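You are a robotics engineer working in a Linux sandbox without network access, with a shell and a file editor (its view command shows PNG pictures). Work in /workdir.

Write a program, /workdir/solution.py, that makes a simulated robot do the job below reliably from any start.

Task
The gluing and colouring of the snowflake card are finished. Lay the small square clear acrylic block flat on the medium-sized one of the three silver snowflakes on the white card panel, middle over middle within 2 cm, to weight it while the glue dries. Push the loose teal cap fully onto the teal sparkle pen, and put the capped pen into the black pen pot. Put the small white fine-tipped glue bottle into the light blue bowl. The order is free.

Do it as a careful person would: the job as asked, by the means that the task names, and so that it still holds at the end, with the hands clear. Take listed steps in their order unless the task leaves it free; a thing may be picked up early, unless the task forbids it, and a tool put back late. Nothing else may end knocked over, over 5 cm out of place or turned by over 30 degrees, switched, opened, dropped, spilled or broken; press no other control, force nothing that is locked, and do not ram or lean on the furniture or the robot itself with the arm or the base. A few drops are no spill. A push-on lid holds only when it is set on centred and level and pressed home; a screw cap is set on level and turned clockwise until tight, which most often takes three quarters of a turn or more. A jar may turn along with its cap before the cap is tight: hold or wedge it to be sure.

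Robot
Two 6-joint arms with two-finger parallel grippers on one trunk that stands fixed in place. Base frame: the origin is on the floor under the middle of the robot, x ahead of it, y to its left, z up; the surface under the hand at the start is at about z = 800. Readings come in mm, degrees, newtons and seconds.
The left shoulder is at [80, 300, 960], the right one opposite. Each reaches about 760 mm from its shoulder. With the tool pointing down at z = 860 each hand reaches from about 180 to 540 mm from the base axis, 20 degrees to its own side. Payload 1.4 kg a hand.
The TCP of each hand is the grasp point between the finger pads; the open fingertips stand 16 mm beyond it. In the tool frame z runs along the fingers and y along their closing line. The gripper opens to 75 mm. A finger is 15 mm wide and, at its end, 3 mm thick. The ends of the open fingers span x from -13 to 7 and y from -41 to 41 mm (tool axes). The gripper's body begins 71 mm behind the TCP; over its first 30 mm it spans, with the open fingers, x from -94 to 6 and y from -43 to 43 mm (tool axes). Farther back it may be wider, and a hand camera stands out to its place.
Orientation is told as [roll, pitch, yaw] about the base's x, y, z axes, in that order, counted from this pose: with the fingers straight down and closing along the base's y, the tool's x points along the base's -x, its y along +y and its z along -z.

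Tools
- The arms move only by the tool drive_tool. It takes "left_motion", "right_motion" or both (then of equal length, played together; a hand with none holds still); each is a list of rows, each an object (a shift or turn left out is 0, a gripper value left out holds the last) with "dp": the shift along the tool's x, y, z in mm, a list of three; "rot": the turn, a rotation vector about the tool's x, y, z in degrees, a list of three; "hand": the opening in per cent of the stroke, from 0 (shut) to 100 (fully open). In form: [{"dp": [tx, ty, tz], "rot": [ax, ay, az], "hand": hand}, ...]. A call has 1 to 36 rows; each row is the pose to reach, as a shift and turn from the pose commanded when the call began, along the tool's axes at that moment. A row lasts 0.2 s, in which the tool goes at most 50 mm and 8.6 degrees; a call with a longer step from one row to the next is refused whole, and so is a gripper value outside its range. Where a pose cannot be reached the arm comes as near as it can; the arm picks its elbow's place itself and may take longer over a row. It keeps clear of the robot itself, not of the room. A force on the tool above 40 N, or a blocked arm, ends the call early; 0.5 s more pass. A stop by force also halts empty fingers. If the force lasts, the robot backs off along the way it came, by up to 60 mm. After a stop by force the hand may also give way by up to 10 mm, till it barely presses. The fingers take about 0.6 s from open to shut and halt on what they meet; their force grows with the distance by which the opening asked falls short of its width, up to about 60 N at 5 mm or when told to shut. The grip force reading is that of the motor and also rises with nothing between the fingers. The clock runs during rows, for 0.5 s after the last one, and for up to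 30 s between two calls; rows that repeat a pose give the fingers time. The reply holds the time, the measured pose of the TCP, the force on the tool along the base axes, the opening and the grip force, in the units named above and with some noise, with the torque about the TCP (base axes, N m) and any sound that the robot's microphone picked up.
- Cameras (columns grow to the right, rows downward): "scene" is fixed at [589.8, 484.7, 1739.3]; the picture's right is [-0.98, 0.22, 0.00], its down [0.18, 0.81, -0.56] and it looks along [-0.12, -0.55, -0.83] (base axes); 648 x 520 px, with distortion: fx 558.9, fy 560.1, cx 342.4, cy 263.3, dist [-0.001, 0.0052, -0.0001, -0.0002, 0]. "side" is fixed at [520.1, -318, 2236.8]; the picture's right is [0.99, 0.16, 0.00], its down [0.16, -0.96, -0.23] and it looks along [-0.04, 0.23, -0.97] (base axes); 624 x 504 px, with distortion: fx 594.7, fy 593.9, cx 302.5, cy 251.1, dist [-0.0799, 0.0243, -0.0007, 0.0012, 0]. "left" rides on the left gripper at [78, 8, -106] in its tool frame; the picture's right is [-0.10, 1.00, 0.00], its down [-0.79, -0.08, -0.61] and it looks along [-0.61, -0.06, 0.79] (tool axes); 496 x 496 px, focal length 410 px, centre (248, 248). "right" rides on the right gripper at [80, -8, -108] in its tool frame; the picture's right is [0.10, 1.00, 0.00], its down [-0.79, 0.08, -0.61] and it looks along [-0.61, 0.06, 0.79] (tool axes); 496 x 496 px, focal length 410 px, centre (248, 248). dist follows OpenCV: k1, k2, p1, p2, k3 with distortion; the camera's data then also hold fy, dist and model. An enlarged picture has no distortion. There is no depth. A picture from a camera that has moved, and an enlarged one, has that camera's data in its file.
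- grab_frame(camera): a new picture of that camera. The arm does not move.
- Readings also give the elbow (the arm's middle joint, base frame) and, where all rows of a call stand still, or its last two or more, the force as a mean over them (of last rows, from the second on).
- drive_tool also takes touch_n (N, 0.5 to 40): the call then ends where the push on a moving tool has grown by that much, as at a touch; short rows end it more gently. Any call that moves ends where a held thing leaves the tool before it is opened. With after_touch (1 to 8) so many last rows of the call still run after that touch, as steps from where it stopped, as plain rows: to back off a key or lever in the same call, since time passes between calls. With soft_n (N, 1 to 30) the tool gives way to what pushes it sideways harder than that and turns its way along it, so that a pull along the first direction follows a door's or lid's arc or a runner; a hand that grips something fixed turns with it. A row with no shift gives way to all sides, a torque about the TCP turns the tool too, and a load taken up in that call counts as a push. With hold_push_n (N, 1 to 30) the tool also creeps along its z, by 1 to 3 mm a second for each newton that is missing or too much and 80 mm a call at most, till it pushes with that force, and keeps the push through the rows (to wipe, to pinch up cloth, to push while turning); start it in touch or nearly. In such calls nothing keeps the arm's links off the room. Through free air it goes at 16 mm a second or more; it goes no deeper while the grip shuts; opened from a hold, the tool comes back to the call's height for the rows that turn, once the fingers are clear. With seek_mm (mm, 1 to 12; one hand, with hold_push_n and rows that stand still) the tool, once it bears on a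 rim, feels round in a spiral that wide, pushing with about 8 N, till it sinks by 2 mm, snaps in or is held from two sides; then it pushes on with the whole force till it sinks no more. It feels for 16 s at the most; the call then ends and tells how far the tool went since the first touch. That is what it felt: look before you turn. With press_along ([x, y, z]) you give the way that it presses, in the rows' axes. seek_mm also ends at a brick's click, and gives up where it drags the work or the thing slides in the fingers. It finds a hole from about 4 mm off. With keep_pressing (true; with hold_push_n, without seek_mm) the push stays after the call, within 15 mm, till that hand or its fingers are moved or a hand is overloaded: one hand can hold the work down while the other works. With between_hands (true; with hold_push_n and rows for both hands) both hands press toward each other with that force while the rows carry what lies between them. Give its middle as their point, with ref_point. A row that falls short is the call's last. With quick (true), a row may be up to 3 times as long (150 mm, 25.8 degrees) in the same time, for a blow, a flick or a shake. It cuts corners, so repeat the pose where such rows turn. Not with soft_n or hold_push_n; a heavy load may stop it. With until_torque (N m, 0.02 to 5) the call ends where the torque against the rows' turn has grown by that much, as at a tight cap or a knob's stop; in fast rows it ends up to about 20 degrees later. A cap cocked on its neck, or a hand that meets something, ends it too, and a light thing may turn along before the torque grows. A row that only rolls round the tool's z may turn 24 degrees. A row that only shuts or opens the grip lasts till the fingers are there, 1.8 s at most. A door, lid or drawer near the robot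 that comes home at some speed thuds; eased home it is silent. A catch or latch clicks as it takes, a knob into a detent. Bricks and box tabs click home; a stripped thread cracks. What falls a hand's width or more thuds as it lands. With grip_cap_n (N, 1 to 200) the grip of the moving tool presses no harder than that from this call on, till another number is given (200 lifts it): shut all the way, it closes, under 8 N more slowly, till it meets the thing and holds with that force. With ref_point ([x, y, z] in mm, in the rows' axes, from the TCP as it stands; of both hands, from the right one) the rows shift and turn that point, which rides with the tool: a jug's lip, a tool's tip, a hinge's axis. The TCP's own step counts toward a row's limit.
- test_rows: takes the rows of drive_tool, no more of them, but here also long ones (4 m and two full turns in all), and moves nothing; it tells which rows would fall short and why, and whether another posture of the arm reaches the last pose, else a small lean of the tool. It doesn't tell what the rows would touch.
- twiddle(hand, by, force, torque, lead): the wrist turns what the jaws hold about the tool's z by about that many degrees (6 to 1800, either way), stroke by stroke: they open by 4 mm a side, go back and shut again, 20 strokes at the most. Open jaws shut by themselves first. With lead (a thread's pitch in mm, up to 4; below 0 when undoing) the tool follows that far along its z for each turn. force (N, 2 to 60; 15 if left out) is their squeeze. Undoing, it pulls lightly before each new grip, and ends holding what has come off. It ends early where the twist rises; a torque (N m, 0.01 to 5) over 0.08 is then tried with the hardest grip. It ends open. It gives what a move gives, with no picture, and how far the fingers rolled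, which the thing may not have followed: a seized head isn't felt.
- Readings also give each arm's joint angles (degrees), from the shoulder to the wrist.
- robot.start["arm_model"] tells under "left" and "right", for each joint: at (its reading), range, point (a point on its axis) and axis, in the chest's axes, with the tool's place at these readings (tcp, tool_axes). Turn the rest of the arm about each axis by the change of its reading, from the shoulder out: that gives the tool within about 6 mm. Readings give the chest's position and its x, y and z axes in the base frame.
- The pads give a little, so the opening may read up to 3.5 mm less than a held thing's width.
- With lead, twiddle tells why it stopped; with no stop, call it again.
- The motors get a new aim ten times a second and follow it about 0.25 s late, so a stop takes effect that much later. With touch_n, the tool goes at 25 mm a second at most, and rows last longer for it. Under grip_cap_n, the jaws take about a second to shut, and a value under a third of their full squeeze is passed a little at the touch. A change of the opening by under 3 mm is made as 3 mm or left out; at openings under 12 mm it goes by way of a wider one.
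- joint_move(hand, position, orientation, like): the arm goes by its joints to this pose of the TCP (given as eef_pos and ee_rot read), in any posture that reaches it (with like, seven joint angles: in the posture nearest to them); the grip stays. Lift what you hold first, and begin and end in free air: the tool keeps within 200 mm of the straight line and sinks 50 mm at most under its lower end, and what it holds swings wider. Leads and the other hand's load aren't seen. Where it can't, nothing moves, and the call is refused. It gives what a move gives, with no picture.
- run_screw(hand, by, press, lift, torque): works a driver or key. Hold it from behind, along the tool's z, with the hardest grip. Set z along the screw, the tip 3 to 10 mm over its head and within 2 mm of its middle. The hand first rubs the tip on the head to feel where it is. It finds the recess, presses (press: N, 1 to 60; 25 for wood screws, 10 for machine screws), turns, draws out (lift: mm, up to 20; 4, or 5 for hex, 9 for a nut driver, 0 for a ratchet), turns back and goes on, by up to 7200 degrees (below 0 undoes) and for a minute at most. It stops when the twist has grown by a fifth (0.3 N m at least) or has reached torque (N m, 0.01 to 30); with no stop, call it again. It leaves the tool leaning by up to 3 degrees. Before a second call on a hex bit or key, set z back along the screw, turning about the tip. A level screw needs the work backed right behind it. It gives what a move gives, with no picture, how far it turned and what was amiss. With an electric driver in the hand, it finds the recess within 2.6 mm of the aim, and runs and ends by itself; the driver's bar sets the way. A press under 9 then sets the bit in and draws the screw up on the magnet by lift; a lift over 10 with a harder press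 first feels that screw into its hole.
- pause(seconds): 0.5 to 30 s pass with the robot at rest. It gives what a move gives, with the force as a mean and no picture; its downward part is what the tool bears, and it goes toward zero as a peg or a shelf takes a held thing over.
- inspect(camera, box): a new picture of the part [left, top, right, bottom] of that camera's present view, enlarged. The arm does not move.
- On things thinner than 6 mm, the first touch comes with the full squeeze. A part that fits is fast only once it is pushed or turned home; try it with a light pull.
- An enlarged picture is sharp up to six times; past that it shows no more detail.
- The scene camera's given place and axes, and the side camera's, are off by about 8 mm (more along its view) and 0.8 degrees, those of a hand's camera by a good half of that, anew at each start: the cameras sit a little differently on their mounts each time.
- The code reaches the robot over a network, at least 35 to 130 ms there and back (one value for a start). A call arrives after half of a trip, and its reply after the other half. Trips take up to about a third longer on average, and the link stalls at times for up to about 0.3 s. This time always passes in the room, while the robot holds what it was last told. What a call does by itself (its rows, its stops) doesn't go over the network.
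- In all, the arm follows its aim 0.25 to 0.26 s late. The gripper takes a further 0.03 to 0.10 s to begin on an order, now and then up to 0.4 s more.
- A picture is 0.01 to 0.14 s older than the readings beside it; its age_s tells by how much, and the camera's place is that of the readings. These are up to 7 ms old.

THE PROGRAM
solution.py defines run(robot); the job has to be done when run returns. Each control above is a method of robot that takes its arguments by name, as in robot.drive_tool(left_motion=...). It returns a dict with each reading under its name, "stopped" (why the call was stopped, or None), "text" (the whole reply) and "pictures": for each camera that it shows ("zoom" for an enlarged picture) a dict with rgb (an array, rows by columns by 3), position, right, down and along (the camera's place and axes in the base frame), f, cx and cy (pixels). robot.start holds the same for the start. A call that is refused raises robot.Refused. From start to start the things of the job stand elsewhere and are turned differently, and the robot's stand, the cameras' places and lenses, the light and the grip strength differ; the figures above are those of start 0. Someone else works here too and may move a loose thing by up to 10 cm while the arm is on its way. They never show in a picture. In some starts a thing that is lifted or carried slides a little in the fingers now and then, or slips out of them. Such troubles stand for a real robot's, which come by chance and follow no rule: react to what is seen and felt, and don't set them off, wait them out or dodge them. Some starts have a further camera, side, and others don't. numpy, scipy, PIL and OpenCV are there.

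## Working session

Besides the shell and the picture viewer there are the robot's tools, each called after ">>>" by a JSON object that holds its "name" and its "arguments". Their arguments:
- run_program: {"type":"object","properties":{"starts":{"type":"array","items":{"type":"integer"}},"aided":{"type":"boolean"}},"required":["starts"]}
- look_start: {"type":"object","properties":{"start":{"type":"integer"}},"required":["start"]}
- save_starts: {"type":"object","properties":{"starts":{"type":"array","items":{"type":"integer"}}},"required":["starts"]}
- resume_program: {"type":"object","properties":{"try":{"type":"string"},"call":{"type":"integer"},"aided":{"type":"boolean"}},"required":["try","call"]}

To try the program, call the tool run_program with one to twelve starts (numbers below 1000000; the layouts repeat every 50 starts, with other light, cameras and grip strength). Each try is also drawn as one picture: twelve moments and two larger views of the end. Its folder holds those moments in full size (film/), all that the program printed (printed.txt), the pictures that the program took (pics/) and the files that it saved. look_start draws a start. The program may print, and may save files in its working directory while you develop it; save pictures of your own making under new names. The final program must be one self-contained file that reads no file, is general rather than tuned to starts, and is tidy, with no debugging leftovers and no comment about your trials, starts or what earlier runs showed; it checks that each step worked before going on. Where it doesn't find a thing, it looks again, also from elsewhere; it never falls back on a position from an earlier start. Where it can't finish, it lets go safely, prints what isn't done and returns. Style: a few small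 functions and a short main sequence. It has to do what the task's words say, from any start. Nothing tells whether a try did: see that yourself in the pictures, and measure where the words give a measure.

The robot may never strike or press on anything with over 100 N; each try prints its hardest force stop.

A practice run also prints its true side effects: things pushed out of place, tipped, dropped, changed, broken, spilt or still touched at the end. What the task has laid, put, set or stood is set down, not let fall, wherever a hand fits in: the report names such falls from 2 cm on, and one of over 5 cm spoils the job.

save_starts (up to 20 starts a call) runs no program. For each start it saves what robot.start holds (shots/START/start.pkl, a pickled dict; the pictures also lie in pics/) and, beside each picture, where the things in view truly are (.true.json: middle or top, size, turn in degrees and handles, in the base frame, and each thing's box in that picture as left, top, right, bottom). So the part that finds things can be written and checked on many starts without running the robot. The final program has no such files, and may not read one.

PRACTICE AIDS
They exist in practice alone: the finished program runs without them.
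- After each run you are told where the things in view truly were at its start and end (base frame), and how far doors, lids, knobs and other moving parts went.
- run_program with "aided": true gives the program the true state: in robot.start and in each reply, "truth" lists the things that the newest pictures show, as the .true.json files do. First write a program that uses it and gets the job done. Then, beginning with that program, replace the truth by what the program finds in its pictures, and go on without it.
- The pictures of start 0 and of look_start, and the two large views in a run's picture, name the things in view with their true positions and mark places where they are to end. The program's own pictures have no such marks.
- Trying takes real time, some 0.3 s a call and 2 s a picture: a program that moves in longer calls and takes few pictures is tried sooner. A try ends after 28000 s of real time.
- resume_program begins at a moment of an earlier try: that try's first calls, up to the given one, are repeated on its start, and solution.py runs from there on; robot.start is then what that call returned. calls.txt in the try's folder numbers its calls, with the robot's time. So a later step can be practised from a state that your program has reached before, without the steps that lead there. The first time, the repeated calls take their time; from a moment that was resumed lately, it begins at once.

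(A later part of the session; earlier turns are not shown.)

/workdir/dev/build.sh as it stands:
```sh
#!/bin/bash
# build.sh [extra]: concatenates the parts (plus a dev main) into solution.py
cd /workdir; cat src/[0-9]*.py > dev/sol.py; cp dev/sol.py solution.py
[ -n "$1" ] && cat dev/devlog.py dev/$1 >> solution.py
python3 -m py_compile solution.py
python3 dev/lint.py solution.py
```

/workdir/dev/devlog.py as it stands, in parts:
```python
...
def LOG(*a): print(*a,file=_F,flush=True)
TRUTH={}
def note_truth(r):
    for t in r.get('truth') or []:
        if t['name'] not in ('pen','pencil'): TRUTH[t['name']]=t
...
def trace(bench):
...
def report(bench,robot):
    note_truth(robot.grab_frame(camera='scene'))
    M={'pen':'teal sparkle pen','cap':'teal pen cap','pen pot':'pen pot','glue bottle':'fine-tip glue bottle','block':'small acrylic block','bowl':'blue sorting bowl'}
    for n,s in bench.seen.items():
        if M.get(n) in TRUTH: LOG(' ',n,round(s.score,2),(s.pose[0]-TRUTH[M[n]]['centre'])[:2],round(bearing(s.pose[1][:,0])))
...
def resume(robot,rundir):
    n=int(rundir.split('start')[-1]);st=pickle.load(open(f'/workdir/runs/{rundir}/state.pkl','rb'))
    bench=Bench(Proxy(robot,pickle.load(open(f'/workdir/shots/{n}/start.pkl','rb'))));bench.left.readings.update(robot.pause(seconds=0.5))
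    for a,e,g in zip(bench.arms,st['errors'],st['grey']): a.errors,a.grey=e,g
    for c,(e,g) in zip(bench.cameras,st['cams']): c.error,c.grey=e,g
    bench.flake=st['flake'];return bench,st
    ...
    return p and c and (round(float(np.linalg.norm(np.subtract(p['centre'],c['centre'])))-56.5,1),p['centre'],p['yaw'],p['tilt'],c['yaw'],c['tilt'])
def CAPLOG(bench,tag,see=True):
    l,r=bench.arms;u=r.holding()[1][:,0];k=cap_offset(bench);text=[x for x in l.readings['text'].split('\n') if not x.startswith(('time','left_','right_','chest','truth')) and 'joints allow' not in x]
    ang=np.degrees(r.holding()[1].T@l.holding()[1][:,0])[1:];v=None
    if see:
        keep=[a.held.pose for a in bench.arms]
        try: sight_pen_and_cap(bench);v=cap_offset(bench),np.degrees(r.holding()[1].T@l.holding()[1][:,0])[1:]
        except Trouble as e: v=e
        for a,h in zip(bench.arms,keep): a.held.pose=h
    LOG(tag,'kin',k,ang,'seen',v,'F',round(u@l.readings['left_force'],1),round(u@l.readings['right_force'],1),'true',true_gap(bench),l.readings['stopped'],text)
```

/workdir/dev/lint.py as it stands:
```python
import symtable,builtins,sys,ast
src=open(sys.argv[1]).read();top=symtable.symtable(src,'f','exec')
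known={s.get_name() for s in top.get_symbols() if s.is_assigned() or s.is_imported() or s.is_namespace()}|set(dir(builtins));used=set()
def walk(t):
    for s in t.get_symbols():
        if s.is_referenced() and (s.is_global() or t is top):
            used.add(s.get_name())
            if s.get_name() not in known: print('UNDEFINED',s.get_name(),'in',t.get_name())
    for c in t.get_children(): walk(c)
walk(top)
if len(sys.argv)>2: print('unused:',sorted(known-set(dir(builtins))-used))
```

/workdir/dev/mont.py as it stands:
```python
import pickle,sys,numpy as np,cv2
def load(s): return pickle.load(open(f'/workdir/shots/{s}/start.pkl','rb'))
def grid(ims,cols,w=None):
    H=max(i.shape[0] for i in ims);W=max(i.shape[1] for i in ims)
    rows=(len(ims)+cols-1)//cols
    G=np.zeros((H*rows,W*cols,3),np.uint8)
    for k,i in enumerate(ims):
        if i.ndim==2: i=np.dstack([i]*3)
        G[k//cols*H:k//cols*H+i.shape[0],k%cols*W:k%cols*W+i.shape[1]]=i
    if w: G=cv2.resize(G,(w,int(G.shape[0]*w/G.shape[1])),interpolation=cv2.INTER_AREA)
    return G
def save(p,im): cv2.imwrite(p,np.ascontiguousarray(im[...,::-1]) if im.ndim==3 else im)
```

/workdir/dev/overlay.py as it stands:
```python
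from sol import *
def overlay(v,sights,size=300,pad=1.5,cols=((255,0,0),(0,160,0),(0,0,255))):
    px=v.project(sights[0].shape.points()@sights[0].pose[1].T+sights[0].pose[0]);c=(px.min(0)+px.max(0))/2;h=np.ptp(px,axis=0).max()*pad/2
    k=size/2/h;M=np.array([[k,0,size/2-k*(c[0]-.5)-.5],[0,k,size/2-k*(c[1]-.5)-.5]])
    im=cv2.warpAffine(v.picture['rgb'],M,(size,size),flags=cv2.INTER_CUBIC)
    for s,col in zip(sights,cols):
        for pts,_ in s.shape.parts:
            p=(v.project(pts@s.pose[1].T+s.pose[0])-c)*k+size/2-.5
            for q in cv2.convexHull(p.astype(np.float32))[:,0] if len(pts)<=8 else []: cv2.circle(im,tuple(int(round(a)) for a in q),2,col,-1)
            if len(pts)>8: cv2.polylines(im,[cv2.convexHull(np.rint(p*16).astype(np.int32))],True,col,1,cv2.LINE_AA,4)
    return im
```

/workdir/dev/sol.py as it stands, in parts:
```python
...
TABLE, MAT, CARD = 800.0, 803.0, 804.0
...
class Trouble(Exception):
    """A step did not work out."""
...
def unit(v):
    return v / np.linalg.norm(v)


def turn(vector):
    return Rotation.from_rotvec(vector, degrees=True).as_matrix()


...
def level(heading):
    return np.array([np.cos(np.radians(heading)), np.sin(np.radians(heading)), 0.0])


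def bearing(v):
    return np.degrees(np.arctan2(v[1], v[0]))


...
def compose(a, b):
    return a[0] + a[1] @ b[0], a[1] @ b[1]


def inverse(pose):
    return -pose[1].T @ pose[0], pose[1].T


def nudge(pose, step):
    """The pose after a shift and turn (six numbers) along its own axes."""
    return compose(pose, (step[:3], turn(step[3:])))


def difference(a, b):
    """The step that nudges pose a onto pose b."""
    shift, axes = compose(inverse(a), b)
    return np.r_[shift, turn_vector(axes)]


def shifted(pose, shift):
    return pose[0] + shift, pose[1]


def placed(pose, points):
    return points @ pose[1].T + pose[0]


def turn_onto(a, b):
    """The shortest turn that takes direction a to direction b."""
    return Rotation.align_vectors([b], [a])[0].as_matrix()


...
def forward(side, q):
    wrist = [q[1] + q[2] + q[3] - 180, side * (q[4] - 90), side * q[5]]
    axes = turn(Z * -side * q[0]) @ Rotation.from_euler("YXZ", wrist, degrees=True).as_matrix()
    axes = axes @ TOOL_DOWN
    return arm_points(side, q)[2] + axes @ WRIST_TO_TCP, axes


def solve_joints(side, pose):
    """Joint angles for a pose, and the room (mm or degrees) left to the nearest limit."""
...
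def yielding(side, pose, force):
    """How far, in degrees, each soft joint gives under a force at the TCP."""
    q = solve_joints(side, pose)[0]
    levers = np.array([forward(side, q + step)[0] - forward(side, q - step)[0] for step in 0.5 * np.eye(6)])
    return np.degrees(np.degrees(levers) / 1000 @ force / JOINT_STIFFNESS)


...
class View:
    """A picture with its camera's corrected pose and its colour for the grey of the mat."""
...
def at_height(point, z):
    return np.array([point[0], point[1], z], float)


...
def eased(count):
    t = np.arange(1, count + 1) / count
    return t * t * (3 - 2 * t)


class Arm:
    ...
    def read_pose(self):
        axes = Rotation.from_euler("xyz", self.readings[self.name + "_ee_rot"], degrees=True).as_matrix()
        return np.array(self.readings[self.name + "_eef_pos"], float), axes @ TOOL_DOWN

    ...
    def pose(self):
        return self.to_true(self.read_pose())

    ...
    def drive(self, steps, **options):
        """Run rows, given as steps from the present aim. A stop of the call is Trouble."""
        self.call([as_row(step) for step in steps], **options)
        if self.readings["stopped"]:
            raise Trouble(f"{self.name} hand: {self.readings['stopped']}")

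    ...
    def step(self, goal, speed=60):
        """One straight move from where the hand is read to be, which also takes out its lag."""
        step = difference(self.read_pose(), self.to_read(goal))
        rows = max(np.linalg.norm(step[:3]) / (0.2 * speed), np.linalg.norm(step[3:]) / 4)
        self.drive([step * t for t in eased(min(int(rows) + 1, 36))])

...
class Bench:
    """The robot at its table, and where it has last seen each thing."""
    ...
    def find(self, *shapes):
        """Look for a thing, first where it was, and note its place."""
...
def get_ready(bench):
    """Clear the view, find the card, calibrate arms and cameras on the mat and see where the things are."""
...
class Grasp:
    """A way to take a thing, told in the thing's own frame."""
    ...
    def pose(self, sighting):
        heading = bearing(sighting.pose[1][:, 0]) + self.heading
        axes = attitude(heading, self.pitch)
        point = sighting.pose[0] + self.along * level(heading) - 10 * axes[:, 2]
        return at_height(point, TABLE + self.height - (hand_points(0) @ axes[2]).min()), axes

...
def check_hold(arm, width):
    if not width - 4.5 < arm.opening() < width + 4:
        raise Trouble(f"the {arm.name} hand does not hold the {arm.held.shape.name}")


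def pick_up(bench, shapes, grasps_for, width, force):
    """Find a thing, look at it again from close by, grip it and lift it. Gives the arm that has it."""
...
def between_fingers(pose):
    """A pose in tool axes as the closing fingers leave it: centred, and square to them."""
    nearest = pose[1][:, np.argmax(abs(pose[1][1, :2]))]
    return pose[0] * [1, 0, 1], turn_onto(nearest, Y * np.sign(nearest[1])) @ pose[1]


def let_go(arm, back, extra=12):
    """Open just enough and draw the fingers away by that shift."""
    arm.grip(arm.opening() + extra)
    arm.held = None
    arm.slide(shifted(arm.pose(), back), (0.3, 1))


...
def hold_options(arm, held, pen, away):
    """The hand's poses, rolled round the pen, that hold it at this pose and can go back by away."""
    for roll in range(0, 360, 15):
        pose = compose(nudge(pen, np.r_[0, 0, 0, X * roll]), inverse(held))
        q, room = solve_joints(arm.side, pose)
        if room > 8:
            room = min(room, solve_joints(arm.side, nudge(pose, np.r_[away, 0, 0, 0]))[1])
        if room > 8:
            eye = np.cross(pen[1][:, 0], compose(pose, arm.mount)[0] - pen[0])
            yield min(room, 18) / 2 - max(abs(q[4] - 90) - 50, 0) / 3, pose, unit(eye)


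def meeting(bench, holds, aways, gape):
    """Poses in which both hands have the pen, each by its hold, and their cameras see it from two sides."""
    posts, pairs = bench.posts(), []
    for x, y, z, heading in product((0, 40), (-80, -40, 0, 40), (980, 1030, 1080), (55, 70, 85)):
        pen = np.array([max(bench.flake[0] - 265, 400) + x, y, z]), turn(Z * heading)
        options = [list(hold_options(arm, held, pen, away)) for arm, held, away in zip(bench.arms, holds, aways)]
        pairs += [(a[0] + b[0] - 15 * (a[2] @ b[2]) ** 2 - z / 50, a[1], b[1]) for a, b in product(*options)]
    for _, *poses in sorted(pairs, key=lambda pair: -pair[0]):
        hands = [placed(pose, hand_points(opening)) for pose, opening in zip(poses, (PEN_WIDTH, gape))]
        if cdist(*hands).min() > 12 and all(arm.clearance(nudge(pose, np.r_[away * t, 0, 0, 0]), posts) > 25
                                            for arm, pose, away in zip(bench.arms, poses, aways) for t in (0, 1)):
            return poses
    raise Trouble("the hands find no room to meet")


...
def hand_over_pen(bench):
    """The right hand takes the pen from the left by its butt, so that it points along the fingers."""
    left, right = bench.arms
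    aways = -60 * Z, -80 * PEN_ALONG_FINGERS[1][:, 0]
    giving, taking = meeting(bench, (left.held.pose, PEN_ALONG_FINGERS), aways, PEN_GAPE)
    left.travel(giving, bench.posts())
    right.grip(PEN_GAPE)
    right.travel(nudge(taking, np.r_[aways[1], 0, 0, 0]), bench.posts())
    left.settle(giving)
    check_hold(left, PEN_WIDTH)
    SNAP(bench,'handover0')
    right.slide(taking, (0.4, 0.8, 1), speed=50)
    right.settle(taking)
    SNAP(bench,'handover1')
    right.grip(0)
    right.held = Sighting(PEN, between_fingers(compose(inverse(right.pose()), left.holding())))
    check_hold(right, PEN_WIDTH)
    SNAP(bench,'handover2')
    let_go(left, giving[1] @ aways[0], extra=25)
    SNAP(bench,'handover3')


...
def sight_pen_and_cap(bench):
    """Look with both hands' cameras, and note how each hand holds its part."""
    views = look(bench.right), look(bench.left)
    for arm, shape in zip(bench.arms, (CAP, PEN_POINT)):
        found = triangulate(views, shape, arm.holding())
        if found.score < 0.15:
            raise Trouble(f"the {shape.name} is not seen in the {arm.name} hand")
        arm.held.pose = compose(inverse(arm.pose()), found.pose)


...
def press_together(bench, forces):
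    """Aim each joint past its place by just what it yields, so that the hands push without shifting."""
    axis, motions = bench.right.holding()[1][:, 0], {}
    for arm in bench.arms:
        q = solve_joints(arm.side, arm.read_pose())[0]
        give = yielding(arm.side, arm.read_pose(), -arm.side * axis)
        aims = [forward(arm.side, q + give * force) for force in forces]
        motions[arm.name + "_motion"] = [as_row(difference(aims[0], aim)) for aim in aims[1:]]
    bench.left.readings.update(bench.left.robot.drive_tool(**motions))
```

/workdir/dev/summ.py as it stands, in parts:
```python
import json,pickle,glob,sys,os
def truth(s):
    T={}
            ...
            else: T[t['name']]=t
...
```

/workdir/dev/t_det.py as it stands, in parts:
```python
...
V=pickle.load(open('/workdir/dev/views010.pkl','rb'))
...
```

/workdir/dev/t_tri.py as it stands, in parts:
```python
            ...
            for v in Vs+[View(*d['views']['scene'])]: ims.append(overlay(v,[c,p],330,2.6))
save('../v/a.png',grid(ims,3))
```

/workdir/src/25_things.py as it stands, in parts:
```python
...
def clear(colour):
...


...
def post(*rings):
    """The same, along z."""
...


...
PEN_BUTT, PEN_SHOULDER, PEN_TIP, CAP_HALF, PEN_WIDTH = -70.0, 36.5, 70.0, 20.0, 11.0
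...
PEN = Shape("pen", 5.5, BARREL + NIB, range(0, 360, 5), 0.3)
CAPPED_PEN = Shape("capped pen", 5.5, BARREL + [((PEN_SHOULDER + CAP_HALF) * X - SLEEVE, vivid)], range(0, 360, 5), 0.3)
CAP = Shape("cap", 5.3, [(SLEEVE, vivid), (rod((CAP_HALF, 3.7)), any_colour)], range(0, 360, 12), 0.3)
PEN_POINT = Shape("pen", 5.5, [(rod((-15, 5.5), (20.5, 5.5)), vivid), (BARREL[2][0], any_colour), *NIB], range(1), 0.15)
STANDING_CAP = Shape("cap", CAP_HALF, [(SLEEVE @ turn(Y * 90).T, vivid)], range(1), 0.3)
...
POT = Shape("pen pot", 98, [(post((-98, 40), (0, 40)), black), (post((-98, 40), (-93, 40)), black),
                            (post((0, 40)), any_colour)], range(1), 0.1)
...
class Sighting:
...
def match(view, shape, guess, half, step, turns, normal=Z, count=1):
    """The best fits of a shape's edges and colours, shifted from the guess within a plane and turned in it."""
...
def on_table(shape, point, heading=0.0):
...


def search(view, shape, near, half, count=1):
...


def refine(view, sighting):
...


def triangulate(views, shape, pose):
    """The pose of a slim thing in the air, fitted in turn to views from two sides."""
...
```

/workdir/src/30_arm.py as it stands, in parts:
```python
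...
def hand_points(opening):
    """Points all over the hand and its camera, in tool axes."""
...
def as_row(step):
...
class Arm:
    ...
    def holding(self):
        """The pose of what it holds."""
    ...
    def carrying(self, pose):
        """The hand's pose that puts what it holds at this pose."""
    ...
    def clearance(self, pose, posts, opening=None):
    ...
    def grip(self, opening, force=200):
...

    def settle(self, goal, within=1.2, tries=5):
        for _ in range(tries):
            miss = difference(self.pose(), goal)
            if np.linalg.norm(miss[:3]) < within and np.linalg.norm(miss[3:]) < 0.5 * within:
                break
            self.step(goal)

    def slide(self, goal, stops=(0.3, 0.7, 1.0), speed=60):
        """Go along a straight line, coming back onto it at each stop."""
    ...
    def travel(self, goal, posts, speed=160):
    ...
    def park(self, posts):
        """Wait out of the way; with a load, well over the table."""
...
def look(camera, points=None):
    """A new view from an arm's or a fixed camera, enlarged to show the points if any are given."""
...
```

View /workdir/v/a.png

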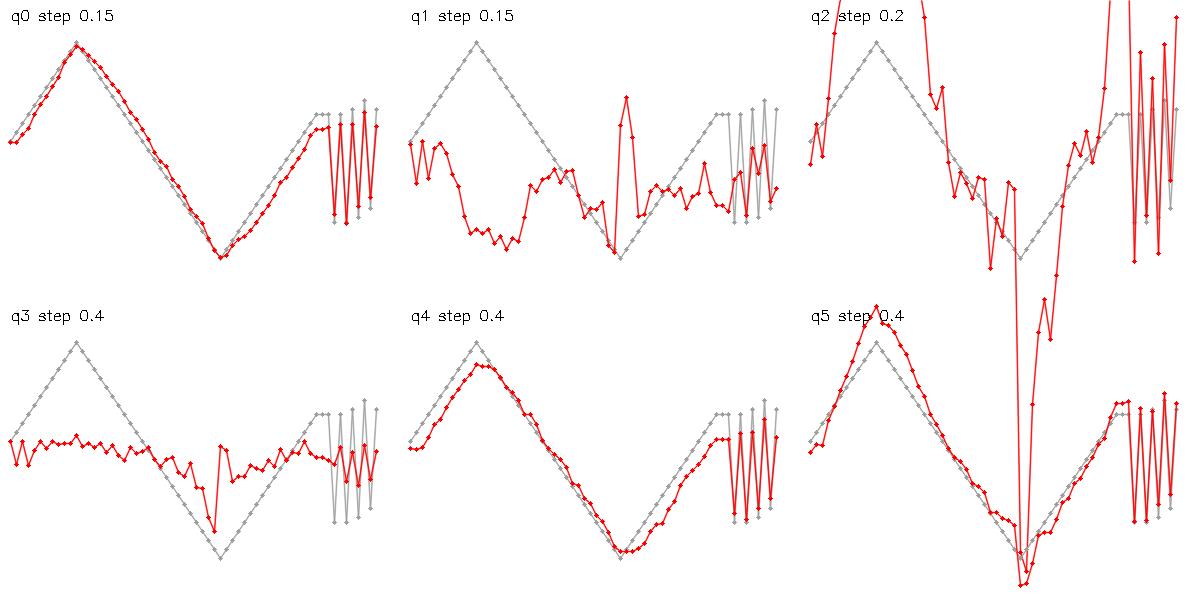

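```bash
cd /workdir && cat > dev/m_d.py <<'E'
def run(robot):
    bench,st=resume(robot,'014_start0');left,right=bench.arms
    left.step(shifted(left.pose(),np.array([20,60,0])))
    q0=solve_joints(1,left.read_pose())[0];S=np.array([.15,.15,.2,.4,.4,.4]);D=[];a=0
    for d in [0]*4+[1]*12+[-1]*24+[1]*12:
        left.drive([difference(forward(1,q0+S*a),forward(1,q0+S*(a+d)))]);a+=d
        r=left.readings;D.append(np.r_[a,solve_joints(1,left.read_pose())[0],r['left_joint angles'],r['left_eef_pos'],r['left_ee_rot'],r['left_elbow']])
    np.save('D.npy',D);LOG(r['text'])
E
dev/build.sh m_d.py
```

```text
(no output)
```

>>> {"name": "resume_program", "arguments": {"try": "runs/014_start0", "call": 158}}

```text
start 0: the program ran to its end; ended at 256 s after 54 calls; force stops 0; side effects: pen teal is still touched; pen teal/cap is still touched; picture: runs/017_start0/film.png
truly, at the start (base frame, mm): small acrylic block middle [452.0, -39.0, 805.0], turned -28.0 degrees; medium silver snowflake middle [727.0, 3.0, 804.0], turned -88.0 degrees; teal sparkle pen middle [495.0, 99.0, 806.0], turned -90.0 degrees; pen pot middle [446.0, 280.0, 849.0], turned 5.0 degrees; fine-tip glue bottle middle [575.0, -120.0, 812.0], turned -90.0 degrees; blue sorting bowl middle [487.0, -332.0, 821.0], turned 37.0 degrees; pen middle [430.0, 304.0, 875.0], turned -59.0 degrees; marker pen middle [429.0, 281.0, 871.0], turned 112.0 degrees; pencil middle [433.0, 251.0, 889.0], turned 67.0 degrees; pencil middle [459.0, 309.0, 889.0], turned -114.0 degrees; pen middle [463.0, 257.0, 875.0], turned 125.0 degrees; pen middle [474.0, 282.0, 875.0], turned -173.0 degrees; silver sparkle pen middle [664.0, -368.0, 806.0], turned 95.0 degrees; glue nozzle middle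 [615.0, -120.0, 812.0], turned -90.0 degrees; silver pen cap middle [669.0, -424.0, 806.0], turned 95.0 degrees; teal pen cap middle [560.0, 130.0, 820.0], turned -90.0 degrees
truly, at the end (base frame, mm): small acrylic block middle [452.0, -39.0, 805.0], turned -28.0 degrees; medium silver snowflake middle [727.0, 3.0, 804.0], turned -88.0 degrees; teal sparkle pen middle [458.0, -40.0, 1078.0], turned -20.0 degrees; pen pot middle [446.0, 280.0, 849.0], turned 5.0 degrees; fine-tip glue bottle middle [575.0, -120.0, 812.0], turned -90.0 degrees; blue sorting bowl middle [487.0, -332.0, 821.0], turned 37.0 degrees; teal pen cap middle [516.0, 106.0, 1077.0], turned -20.0 degrees; pencil middle [433.0, 251.0, 889.0], turned 67.0 degrees; pen middle [463.0, 257.0, 875.0], turned 125.0 degrees; pen middle [474.0, 282.0, 875.0], turned -173.0 degrees; pencil middle [459.0, 309.0, 889.0], turned -114.0 degrees; marker pen middle [429.0, 281.0, 871.0], turned 112.0 degrees; pen middle [430.0, 304.0, 875.0], turned -59.0 degrees; glue nozzle middle [615.0, -120.0, 812.0], turned -90.0 degrees; large acrylic block middle [655.0, 275.0, 806.0], turned -82.0 degrees; small silver snowflake middle [769.0, 33.0, 804.0], turned -67.0 degrees
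```

```bash
cd /workdir && python3 - <<'E'
import numpy as np
D=np.load('runs/017_start0/D.npy')
np.set_printoptions(precision=1,suppress=True,linewidth=200);print(D[[0,1,2,3,4,5,6,7,8,9,10,12,15,20,24,28,32,35,36,37,38,39,40,41,42,44,48],:20])
E
```

```text
[[   0.     0.6   54.6   31.8   85.1   18.4   44.5    0.6   54.4    0.    32.2   84.8   18.4   44.6  517.5  127.6 1087.3  -68.    33.6   14.8]
 [   0.     0.6   54.6   31.8   85.1   18.4   44.5    0.6   54.4    0.    32.2   84.8   18.4   44.6  517.5  127.6 1087.4  -68.    33.6   14.8]
 [   0.     0.6   54.3   32.5   84.6   18.3   44.7    0.6   54.4    0.    32.2   84.8   18.3   44.6  517.5  127.6 1087.4  -68.1   33.6   14.8]
 [   0.     0.6   54.4   32.3   84.7   18.3   44.7    0.6   54.4    0.    32.2   84.8   18.3   44.6  517.6  127.7 1087.4  -68.1   33.6   14.8]
 [   1.     0.6   54.5   31.9   84.8   18.3   44.8    0.6   54.6    0.    31.7   84.9   18.4   44.8  518.   127.5 1087.6  -68.1   33.5   14.8]
 [   2.     0.8   55.2   32.2   85.8   18.4   45.     0.9   54.7    0.    33.2   85.    18.4   45.2  516.9  125.6 1081.6  -67.3   35.6   15.1]
 [   3.     0.9   54.6   35.    85.5   18.5   46.6    0.9   54.4    0.    35.5   85.2   18.5   46.6  515.   124.6 1075.8  -66.    38.9   16.3]
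 [   4.     0.9   54.    36.5   85.1   18.9   47.2    0.9   54.1    0.    36.3   85.3   18.9   47.   514.   124.7 1073.3  -65.1   39.8   17.1]
 [   5.     1.1   54.2   36.7   85.6   19.4   47.4    1.1   54.1    0.    36.9   85.3   19.4   47.5  513.1  123.7 1070.4  -64.1   40.6   17.7]
 [   6.     1.3   53.7   35.7   85.2   19.9   47.6    1.3   53.8    0.    35.7   85.2   19.9   47.5  513.1  122.1 1076.   -64.2   38.9   17.5]
 [   7.     1.5   53.7   38.    85.2   20.2   48.7    1.5   53.8    0.    37.7   85.5   20.1   48.7  511.3  120.6 1067.2  -62.4   42.    18.9]
 [   9.     1.8   53.6   37.9   85.6   21.    49.     1.8   53.5    0.    38.    85.5   20.9   49.   509.6  118.3 1066.5  -61.2   42.1   19.5]
 [  12.     2.3   53.5   41.7   85.8   21.9   51.     2.3   53.5    0.    41.7   85.8   21.9   51.   505.   115.2 1050.9  -56.8   47.    22.9]
 [   7.     1.9   53.1   37.8   85.4   21.4   48.8    1.9   53.2    0.    37.7   85.4   21.4   48.8  509.2  118.3 1069.1  -61.1   41.    19.5]
 [   3.     1.1   54.3   33.4   85.2   19.4   45.9    1.1   54.2    0.    33.7   85.    19.4   46.   515.3  123.8 1081.4  -66.    35.9   16. ]
 [  -1.     0.5   54.7   31.1   85.3   17.9   44.3    0.5   54.4    0.    31.7   84.9   17.8   44.4  517.6  128.1 1090.9  -68.8   33.1   14.3]
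 [  -5.    -0.1   54.8   30.4   85.    16.5   42.7   -0.1   54.6    0.    30.7   84.7   16.5   42.8  519.   132.8 1095.7  -70.9   31.    13.1]
 [  -8.    -0.5   54.2   29.    84.4   15.1   41.9   -0.5   54.2    0.    29.    84.4   15.1   41.8  518.9  135.8 1109.   -73.2   28.    11.9]
 [  -9.    -0.7   54.    29.1   84.2   14.6   41.3   -0.7   54.1    0.    28.9   84.4   14.7   41.1  518.8  137.3 1110.9  -73.9   27.2   11.5]
 [ -10.    -0.8   54.    29.    84.5   14.5   41.    -0.8   53.9    0.    29.2   84.3   14.5   41.1  518.3  138.1 1111.8  -74.1   27.2   11.4]
 [ -11.    -1.    53.5   30.3   82.9   14.1   41.    -1.    53.7    0.    30.    83.1   14.1   40.9  519.6  139.3 1111.6  -74.7   26.4   11.2]
 [ -12.    -1.2   53.3   30.7   82.1   13.7   41.    -1.2   53.6    0.    29.9   82.7   13.7   40.8  520.5  140.9 1112.6  -75.2   25.9   11.1]
 [ -11.    -1.2   53.4   28.8   83.7   13.7   40.7   -1.1   53.4    0.    28.8   83.6   13.7   40.8  518.4  141.  1119.2  -75.3   25.4   11. ]
 [ -10.    -1.    53.2   30.2   83.1   13.8   41.    -1.    53.6    0.    29.6   83.6   13.8   40.8  518.6  139.9 1114.7  -75.    26.4   11.1]
 [  -9.    -0.9   53.6   29.6   84.8   13.8   40.9   -0.9   53.5    0.    29.9   84.6   13.8   40.9  516.7  139.  1114.3  -74.7   27.7   11.1]
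 [  -7.    -0.7   54.6   29.9   85.1   14.4   41.5   -0.7   54.2    0.    30.7   84.5   14.5   41.7  518.7  137.6 1104.6  -73.6   29.7   11.7]
 [  -3.    -0.2   54.3   31.1   85.6   16.3   43.2   -0.2   53.7    0.    32.1   84.8   16.2   43.4  516.9  133.4 1098.4  -70.9   32.3   13.3]]
```

```bash
cd /workdir && cat > dev/m_d.py <<'E'
def run(robot):
    bench,st=resume(robot,'014_start0');left,right=bench.arms
    right.step(shifted(right.pose(),np.array([-14,-40,0])))
    out=[]
    for arm in bench.arms:
        s=arm.side;q0=solve_joints(s,arm.read_pose())[0];S=np.array([.15,.15,.2,.4,.4,.4]);D=[];a=0;LOG(q0)
        for d in [0]+[1]*10+[-1]*20+[1]*14+[-12,12,-12,12.5,-12,13]:
            arm.drive([difference(forward(s,q0+S*a),forward(s,q0+S*(a+d*t))) for t in ((1,) if abs(d)<2 else eased(5))]);a+=d
            D.append(np.r_[a,(np.delete(arm.readings[arm.name+'_joint angles'],2)-q0)/S])
        out.append(D)
    np.save('D.npy',out)
E
dev/build.sh m_d.py; cat > dev/plotD.py <<'E'
import numpy as np,cv2,sys
DD=np.load(f'/workdir/runs/{sys.argv[1]}/D.npy');S=np.array([.15,.15,.2,.4,.4,.4])
im=np.full((520,1050,3),255,np.uint8)
for j in range(6):
    ox,oy=j%3*350,j//3*260
    for D,c,col in((DD[0],0,(160,160,160)),(DD[0],j+1,(0,0,255)),(DD[1],j+1,(255,0,0))):
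        p=np.c_[ox+10+np.arange(len(D))*6,oy+130-D[:,c]*9].astype(np.int32);cv2.polylines(im,[p],False,col,1,cv2.LINE_AA)
    cv2.putText(im,f'q{j} step {S[j]}',(ox+10,oy+20),0,.5,(0,0,0))
cv2.imwrite('/workdir/v/a.png',im)
E
```

```text
(no output)
```

>>> {"name": "resume_program", "arguments": {"try": "runs/014_start0", "call": 158}}

```text
start 0: the program ran to its end; ended at 308 s after 104 calls; force stops 0; side effects: pen teal is still touched; pen teal/cap is still touched; picture: runs/018_start0/film.png
truly, at the start (base frame, mm): small acrylic block middle [452.0, -39.0, 805.0], turned -28.0 degrees; medium silver snowflake middle [727.0, 3.0, 804.0], turned -88.0 degrees; teal sparkle pen middle [495.0, 99.0, 806.0], turned -90.0 degrees; pen pot middle [446.0, 280.0, 849.0], turned 5.0 degrees; fine-tip glue bottle middle [575.0, -120.0, 812.0], turned -90.0 degrees; blue sorting bowl middle [487.0, -332.0, 821.0], turned 37.0 degrees; pen middle [430.0, 304.0, 875.0], turned -59.0 degrees; marker pen middle [429.0, 281.0, 871.0], turned 112.0 degrees; pencil middle [433.0, 251.0, 889.0], turned 67.0 degrees; pencil middle [459.0, 309.0, 889.0], turned -114.0 degrees; pen middle [463.0, 257.0, 875.0], turned 125.0 degrees; pen middle [474.0, 282.0, 875.0], turned -173.0 degrees; silver sparkle pen middle [664.0, -368.0, 806.0], turned 95.0 degrees; glue nozzle middle [615.0, -120.0, 812.0], turned -90.0 degrees; silver pen cap middle [669.0, -424.0, 806.0], turned 95.0 degrees; teal pen cap middle [560.0, 130.0, 820.0], turned -90.0 degrees
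truly, at the end (base frame, mm): small acrylic block middle [452.0, -39.0, 805.0], turned -28.0 degrees; medium silver snowflake middle [727.0, 3.0, 804.0], turned -88.0 degrees; teal sparkle pen middle [446.0, -80.0, 1071.0], turned -21.0 degrees; pen pot middle [446.0, 280.0, 849.0], turned 5.0 degrees; fine-tip glue bottle middle [575.0, -120.0, 812.0], turned -90.0 degrees; blue sorting bowl middle [487.0, -332.0, 821.0], turned 37.0 degrees; teal pen cap middle [491.0, 46.0, 1068.0], turned -20.0 degrees; pencil middle [433.0, 251.0, 889.0], turned 67.0 degrees; pen middle [463.0, 257.0, 875.0], turned 125.0 degrees; pen middle [474.0, 282.0, 875.0], turned -173.0 degrees; marker pen middle [429.0, 281.0, 871.0], turned 112.0 degrees; pencil middle [459.0, 309.0, 889.0], turned -114.0 degrees; pen middle [430.0, 304.0, 875.0], turned -59.0 degrees; glue nozzle middle [615.0, -120.0, 812.0], turned -90.0 degrees; large acrylic block middle [655.0, 275.0, 806.0], turned -82.0 degrees; small silver snowflake middle [769.0, 33.0, 804.0], turned -67.0 degrees
```

```bash
cd /workdir && cat runs/018_start0/log.txt && python3 dev/plotD.py 018_start0
```

```text
[ 7.2 41.3 57.4 59.4 18.8 62.5]
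[  2.5   7.4 131.4 -60.   27.7  54.3]
```

View /workdir/v/a.png

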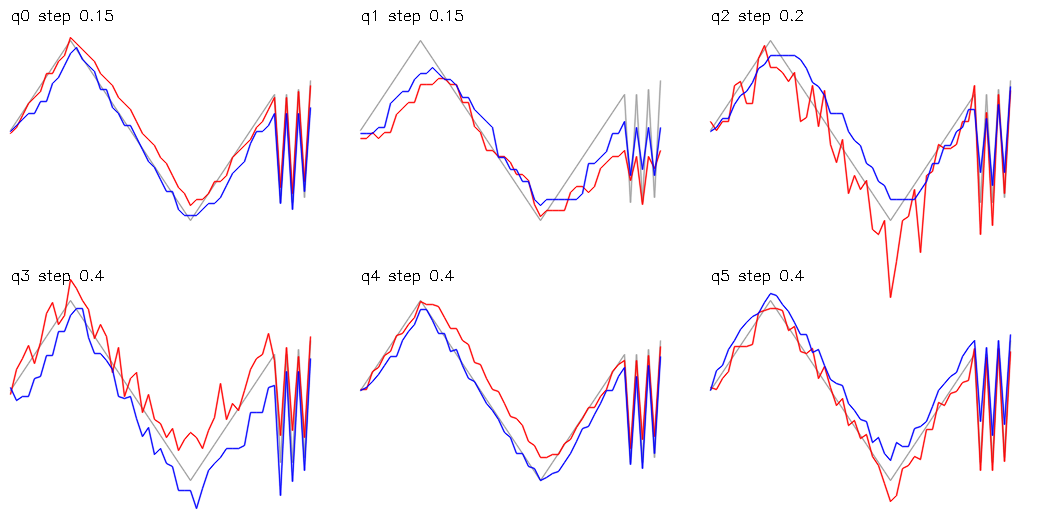

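```bash
cd /workdir/dev && python3 - <<'E'
from summ import truth
import numpy as np
np.set_printoptions(precision=0,suppress=True,linewidth=200)
for s in (0,1,2,17):
    T=truth(s);p=T['pen pot'];c=np.array(p['centre']);print(s,p['size'],p['yaw'],p['foot_top_z'])
    for t in sorted(T['inpot'].values(),key=lambda t:(np.degrees(np.arctan2(*(np.array(t['centre'])-c)[1::-1]))-p['yaw'])%360):
        d=np.array(t['centre'])-c;print('  ',t['name'],round(np.hypot(*d[:2])),round((np.degrees(np.arctan2(d[1],d[0]))-p['yaw'])%360),t['size'],'tilt',t['tilt'],t['foot_top_z'],end=';')
    print()
E
cd ..; python3 - <<'E'
import sys;sys.path.insert(0,'dev')
from mont import *;from rp import *
import glob
ims=[]
for r,n in (('014_start0',0),('012_start17',0)):
    for f in sorted(glob.glob(f'runs/{r}/pics/*zoom.json')):
        ims.append((f,))
print(len(ims))
E
grep -n "inspect" runs/014_start0/calls.txt | sed -n '1,30p' | tr '\n' ' '
```

```text
0 [80.0, 80.0, 98.0] 5.0 [800.0, 898.0]
   pencil 32 61 [172.0, 8.0, 8.0] tilt 96 [803.0, 975.0];   pen 29 119 [142.0, 12.0, 10.0] tilt 91 [803.0, 946.0];   marker pen 17 172 [135.0, 20.0, 18.0] tilt 90 [804.0, 939.0];   pencil 32 241 [172.0, 8.0, 8.0] tilt 83 [803.0, 975.0];   pen 29 301 [142.0, 12.0, 10.0] tilt 83 [803.0, 946.0];   pen 28 359 [142.0, 12.0, 10.0] tilt 97 [803.0, 946.0];
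1 [80.0, 80.0, 98.0] -88.0 [800.0, 898.0]
   pencil 32 60 [172.0, 8.0, 8.0] tilt 96 [803.0, 975.0];   pen 28 118 [142.0, 12.0, 10.0] tilt 91 [803.0, 946.0];   marker pen 17 175 [135.0, 20.0, 18.0] tilt 90 [804.0, 939.0];   pencil 31 241 [172.0, 8.0, 8.0] tilt 83 [803.0, 975.0];   pen 29 302 [142.0, 12.0, 10.0] tilt 83 [803.0, 946.0];   pen 28 358 [142.0, 12.0, 10.0] tilt 97 [803.0, 946.0];
2 [80.0, 80.0, 98.0] -76.0 [800.0, 898.0]
   pencil 32 60 [172.0, 8.0, 8.0] tilt 96 [803.0, 975.0];   pen 28 118 [142.0, 12.0, 10.0] tilt 91 [803.0, 946.0];   marker pen 17 173 [135.0, 20.0, 18.0] tilt 90 [804.0, 939.0];   pencil 32 242 [172.0, 8.0, 8.0] tilt 83 [803.0, 975.0];   pen 29 302 [142.0, 12.0, 10.0] tilt 83 [803.0, 946.0];   pen 28 359 [142.0, 12.0, 10.0] tilt 97 [803.0, 946.0];
17 [80.0, 80.0, 98.0] -40.0 [800.0, 898.0]
   pencil 32 60 [172.0, 8.0, 8.0] tilt 96 [803.0, 975.0];   pen 29 118 [142.0, 12.0, 10.0] tilt 91 [803.0, 946.0];   marker pen 16 173 [135.0, 20.0, 18.0] tilt 90 [804.0, 939.0];   pencil 32 240 [172.0, 8.0, 8.0] tilt 83 [803.0, 975.0];   pen 28 302 [142.0, 12.0, 10.0] tilt 83 [803.0, 946.0];   pen 28 358 [142.0, 12.0, 10.0] tilt 97 [803.0, 946.0];
52
7:7 9.6 s inspect 8:8 9.9 s inspect 9:9 10.3 s inspect 10:10 10.5 s inspect 11:11 10.6 s inspect 12:12 10.8 s inspect 13:13 10.9 s inspect 14:14 11.1 s inspect 15:15 11.2 s inspect 16:16 11.4 s inspect 17:17 11.8 s inspect 57:57 102.9 s inspect 58:58 103.3 s inspect 59:59 103.7 s inspect 60:60 103.8 s inspect 61:61 104.0 s inspect 62:62 104.1 s inspect 63:63 104.3 s inspect 64:64 104.5 s inspect 65:65 104.6 s inspect 66:66 104.8 s inspect 67:67 104.9 s inspect 68:68 105.3 s inspect 69:69 109.1 s inspect 70:70 111.4 s inspect 71:71 112.7 s inspect 72:72 113.4 s inspect 74:74 113.7 s inspect 89:89 132.4 s inspect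 99:99 146.3 s inspect 
```

```bash
cd /workdir/dev && cat > t_marker.py <<'E'
from t_det import *
from mont import *
from overlay import overlay
from summ import truth
ims=[]
for run in V:
    for k,v,T in V[run]:
        if k[1]=='pen pot':
            v=View(*v);s=int(str(run).split('start')[-1]);TT=truth(s);pot=refine(v,search(v,POT,T['pen pot']['centre'],20)[0])
            m=[t for t in TT['inpot'].values() if 'marker' in t['name']][0];d=np.subtract(m['centre'],TT['pen pot']['centre'])[:2]
            f=match(v,MARKER,on_table(MARKER,pot.pose[0]),24,1.0,[0])[0]
            print(run,k[0],round(f.score,2),(f.pose[0]-pot.pose[0])[:2],d);ims.append(overlay(v,[f],250,2.5))
save('../v/a.png',grid(ims,5))
E
cd ..; sed -i 's/^MARKER_TOP = .*/MARKER = Shape("marker", 139, [(post((-10, 9), (0, 9)), red), (post((-45, 9), (-10, 9)), white)], range(1), 0.1)/' src/25_things.py; dev/build.sh >/dev/null; cd dev; python3 t_marker.py
```

```text
runs/010_start0 zoom 0.3 [-17.   0.] [-17.   1.]
runs/010_start17 zoom 0.04 [-11.  15.] [-11.  12.]
runs/010_start21 zoom 0.14 [-11.  15.] [-11.  13.]
runs/010_start26 zoom 0.11 [-15.   7.] [-15.   8.]
runs/010_start33 zoom 0.21 [ 7. -9.] [  9. -14.]
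```

View /workdir/v/a.png

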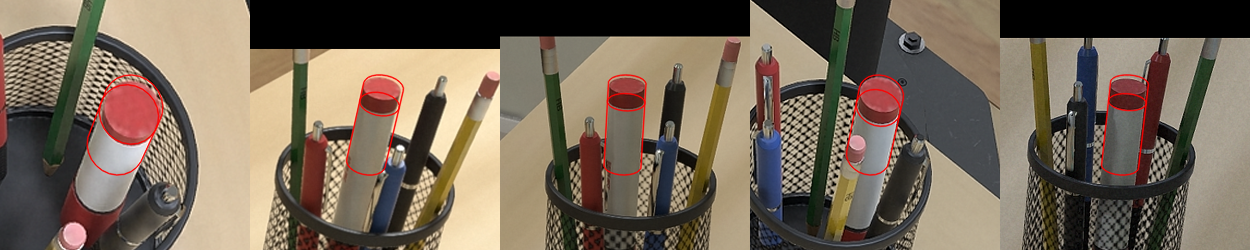

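```bash
cd /workdir && sed -i 's/^MARKER = .*/MARKER = Shape("marker", 138, [(post((-6, 9), (0, 9)), red), (post((-45, 9), (-6, 9)), any_colour)], range(1), 0.2)/' src/25_things.py
python3 - <<'E'
s=open('/workdir/src/30_arm.py').read()
s=s.replace('''    def settle(self''','''    def shift(self, vector, speed=25):
        """Move the aim without turning it, which leaves the wrist's friction undisturbed."""
        rows = int(np.linalg.norm(vector) / (0.2 * speed)) + 2
        self.drive([np.r_[vector @ self.pose()[1] * t, 0, 0, 0] for t in eased(rows)])

    def settle(self''')
open('/workdir/src/30_arm.py','w').write(s)
E
cat > src/70_pen.py <<'E'
# ---------------------------------------------------------------- the pen and its cap

PEN_ALONG_FINGERS = np.array([1.5, 0.0, 42.0]), turn(Y * -82)
CAP_ON_PEN = (PEN_SHOULDER + CAP_HALF) * X, turn(Y * 180)
NIB_LENGTH = PEN_TIP - PEN_SHOULDER
PEN_GAPE = 36


def backed(pose, away):
    return nudge(pose, np.r_[away, 0, 0, 0])


def hold_options(arm, held, pen, away):
    """The hand's poses, rolled round the pen, that hold it at this pose and can go back by away."""
    for roll in range(0, 360, 15):
        pose = compose(nudge(pen, np.r_[0, 0, 0, X * roll]), inverse(held))
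        q, room = solve_joints(arm.side, pose)
        if room > 8 and solve_joints(arm.side, backed(pose, away))[1] > 8:
            across = unit(np.cross(pen[1][:, 0], compose(pose, arm.mount)[0] - pen[0]))
            strain = max(abs(q[4] - 90) - (60 if arm.name == "left" else 35), 0)
            yield min(room, 20) / 2 - strain / 3 + 2 * np.cross(across, pen[1][:, 0])[2], pose, across


def meeting(bench, holds, aways, gape):
    """Poses in which both hands have the pen, each by its hold, and their cameras see it from two sides."""
    posts, pairs = bench.posts(), []
    for x, y, z, heading in product((0, 40), (-80, -40, 0, 40), (980, 1030, 1080), (50, 60, 70, 85)):
        pen = np.array([max(bench.flake[0] - 265, 400) + x, y, z]), turn(Z * heading)
        options = [list(hold_options(arm, held, pen, away)) for arm, held, away in zip(bench.arms, holds, aways)]
        pairs += [(a[0] + b[0] - 20 * (a[2] @ b[2]) ** 2 - z / 50, a[1], b[1]) for a, b in product(*options)]
    for _, *poses in sorted(pairs, key=lambda pair: -pair[0]):
        hands = [placed(pose, hand_points(opening)) for pose, opening in zip(poses, (PEN_WIDTH, gape))]
        if cdist(*hands).min() > 12 and all(arm.clearance(backed(pose, away * t), posts) > 25
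                                            for arm, pose, away in zip(bench.arms, poses, aways) for t in (0, 1)):
            return poses
    raise Trouble("the hands find no room to meet")


def pick_up_pen(bench):
    def grasps(sighting):
        ways = [*product([0], range(70, 111, 10), (10, 25)), *product([180], range(50, 91, 10), (-20, -30))]
        return [Grasp(bench.left, heading, pitch, along, -abs(pitch - 80) / 5) for heading, pitch, along in ways]

    pick_up(bench, [PEN], grasps, PEN_WIDTH, 30)


def hand_over_pen(bench):
    """The right hand takes the pen from the left by its butt, so that it points along the fingers."""
    left, right = bench.arms
    aways = -60 * Z, -80 * PEN_ALONG_FINGERS[1][:, 0]
    giving, taking = meeting(bench, (left.held.pose, PEN_ALONG_FINGERS), aways, PEN_GAPE)
    left.travel(giving, bench.posts())
    right.grip(PEN_GAPE)
    right.travel(backed(taking, aways[1]), bench.posts())
    left.settle(giving)
    check_hold(left, PEN_WIDTH)
    right.slide(taking, (0.4, 0.8, 1), speed=50)
    right.settle(taking)
    right.grip(0)
    right.held = Sighting(PEN, between_fingers(compose(inverse(right.pose()), left.holding())))
    check_hold(right, PEN_WIDTH)
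    let_go(left, giving[1] @ aways[0], extra=25)
    bench.park()


def pick_up_cap(bench):
    def grasps(sighting):
        return [Grasp(bench.left, heading, pitch, 0, -abs(pitch - 63) / 2, 24)
                for heading in range(-90, 91, 10) for pitch in (50, 57, 63, 70)]

    left = pick_up(bench, [STANDING_CAP], grasps, PEN_WIDTH, 35)
    left.held = Sighting(CAP, nudge(left.held.pose, np.r_[0, 0, 0, Y * 90]))


def cap_offset(bench):
    """Look with both hands' cameras how each holds its part. Gives the way from the cap's seat to its mouth."""
    views = look(bench.right), look(bench.left)
    for arm, shape in zip(bench.arms, (CAP, PEN_POINT)):
        check_hold(arm, PEN_WIDTH)
        found = triangulate(views, shape, arm.holding())
        if found.score < 0.15:
            raise Trouble(f"the {shape.name} is not seen in the {arm.name} hand")
        arm.held.pose = compose(inverse(arm.pose()), found.pose)
    return placed(bench.left.holding(), CAP_HALF * X) - placed(bench.right.holding(), PEN_SHOULDER * X)


def pen_before_cap(bench, gap):
    """The right hand's pose that has the pen in line with the cap, so far from being seated."""
    seat, axes = compose(bench.left.holding(), inverse(CAP_ON_PEN)), bench.right.holding()[1]
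    return bench.right.carrying((placed(seat, -gap * X), turn_onto(axes[:, 0], seat[1][:, 0]) @ axes))


def thread_pen_into_cap(bench):
    """Bring the hands together, and steer the nib into the cap by eye until the cap nearly touches its seat."""
    left, right = bench.arms
    holds = compose(left.held.pose, inverse(CAP_ON_PEN)), right.held.pose
    pose = meeting(bench, holds, (10 * holds[0][1][:, 0], -60 * holds[1][1][:, 0]), PEN_WIDTH)[0]
    left.travel(pose, bench.posts())
    right.travel(pen_before_cap(bench, 62), bench.posts())
    cap_offset(bench)
    right.settle(pen_before_cap(bench, 50), within=2, tries=3)
    for _ in range(25):
        offset, axis = cap_offset(bench), right.holding()[1][:, 0]
        gap = offset @ axis
        aside = offset - gap * axis
        CAPLOG(bench,gap,aside)
        if gap < NIB_LENGTH and np.linalg.norm(aside) > 4:
            right.shift((gap - NIB_LENGTH - 12) * axis)
        elif gap < 4:
            return
        else:
            lined_up = gap < NIB_LENGTH or np.linalg.norm(aside) < 1.3
            right.shift(0.8 * aside + min(gap - (1 if lined_up else NIB_LENGTH + 4), 9) * axis)
    raise Trouble("the nib does not go into the cap")


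def press_together(bench, forces):
    """Aim each joint past its place by just what it yields, so that the hands push without shifting."""
    axis, motions = bench.right.holding()[1][:, 0], {}
    for arm in bench.arms:
        q = solve_joints(arm.side, arm.read_pose())[0]
        give = yielding(arm.side, arm.read_pose(), -arm.side * axis)
        aims = [forward(arm.side, q + give * force) for force in forces]
        motions[arm.name + "_motion"] = [as_row(difference(aims[0], aim)) for aim in aims[1:]]
    bench.left.readings.update(bench.left.robot.drive_tool(**motions))
    return "snap" in bench.left.readings["text"]


def push_cap_home(bench):
    """Press harder and harder until the cap snaps on, then ease off and look whether it sits."""
    for force in range(5, 36, 5):
        snapped = press_together(bench, np.linspace(force - 5, force, 4))
        LOG('push',force,snapped)
        if snapped or bench.left.readings["stopped"]:
            break
    press_together(bench, np.linspace(force, 0, 10))
    offset = cap_offset(bench)
    CAPLOG(bench,0,offset)
    if not snapped or np.linalg.norm(offset) > 3:
        raise Trouble("the cap does not snap on")
    left, right = bench.arms
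    left.held = Sighting(CAPPED_PEN, compose(inverse(left.pose()), right.holding()))
    let_go(right, -70 * right.holding()[1][:, 0], extra=25)
    right.park(bench.posts())


def put_pen_in_pot(bench):
    """Lower the pen butt first into the free middle of the pot, past the thick marker that stands near it."""
    left = bench.left
    pot = bench.find(POT)
    middle = at_height(pot.pose[0], MAT - PEN_BUTT)
    view = look(bench.cameras[0], placed(pot.pose, post((-20, 50), (60, 50))))
    marker = match(view, MARKER, on_table(MARKER, middle), 22, 1.0, [0])[0]
    free = level(bearing(middle - marker.pose[0])) * (marker.score > MARKER.enough)
    LOG('marker',marker.score,free)
    options = [left.carrying((middle + 4 * free + 8 * Z, turn(Z * heading) @ turn(Y * -90))) for heading in range(0, 360, 10)]
    pose = max(options, key=lambda p: min(left.room(p), left.room(shifted(p, 190 * Z)), 15) - 3 * abs(p[1][:, 1] @ free))
    if min(left.room(pose), left.room(shifted(pose, 190 * Z))) < 0:
        raise Trouble("the pen pot is out of reach")
    left.travel(shifted(pose, 190 * Z + 4 * free), bench.posts())
    check_hold(left, PEN_WIDTH)
    for height, aside in ((150, 4), (120, 4), (90, 3), (60, 2), (30, 0), (12, 0), (0, 0)):
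        left.settle(shifted(pose, height * Z + aside * free), within=2, tries=3)
        POTLOG(bench,height)
    let_go(left, 70 * Z, extra=6)
    left.park(bench.posts())
E
python3 - <<'E'
s=open('/workdir/dev/devlog.py').read()
s=s[:s.index('def CAPLOG')]+'''
def CAPLOG(bench,gap,aside):
    l,r=bench.arms;LOG(f'  cap gap {gap:.1f} aside {np.linalg.norm(aside):.1f}',aside,'ang',np.degrees(r.holding()[1].T@l.holding()[1][:,0])[1:])
def POTLOG(bench,h):
    if h not in (150,60,0): return
    TRUTH.clear();note_truth(bench.left.robot.grab_frame(camera='scene'));p,c,pot=TRUTH.get('teal sparkle pen'),TRUTH.get('teal pen cap'),TRUTH.get('pen pot')
    H=bench.left.holding();e=placed(H,X*-70)-at_height(bench.seen['pen pot'].pose[0],803)
    if p and c and pot: a,b=np.array(p['centre']),np.array(c['centre']);LOG('  pot',h,'est butt',e,'true butt',a+(a-b)*70/56.5-at_height(pot['centre'],803),'mid',a-at_height(pot['centre'],803))
'''
open('/workdir/dev/devlog.py','w').write(s)
E
cat > dev/m_e.py <<'E'
def run(robot):
    note_truth(robot.start)
    bench=Bench(robot);trace(bench);left,right=bench.arms
    get_ready(bench);report(bench,robot)
    try:
        for f in (pick_up_pen,hand_over_pen,pick_up_cap,thread_pen_into_cap,push_cap_home,put_pen_in_pot):
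            f(bench);LOG('==',f.__name__,left.readings['time'],solve_joints(1,left.read_pose())[0],solve_joints(-1,right.read_pose())[0])
    except Trouble as e: LOG('TROUBLE',e)
E
dev/build.sh m_e.py; cd dev; python3 t_marker.py
```

```text
runs/010_start0 zoom 0.4 [-16.   1.] [-17.   1.]
runs/010_start17 zoom 0.32 [-10.  13.] [-11.  12.]
runs/010_start21 zoom 0.44 [-10.  12.] [-11.  13.]
runs/010_start26 zoom 0.2 [-14.   7.] [-15.   8.]
runs/010_start33 zoom 0.35 [  7. -13.] [  9. -14.]
```

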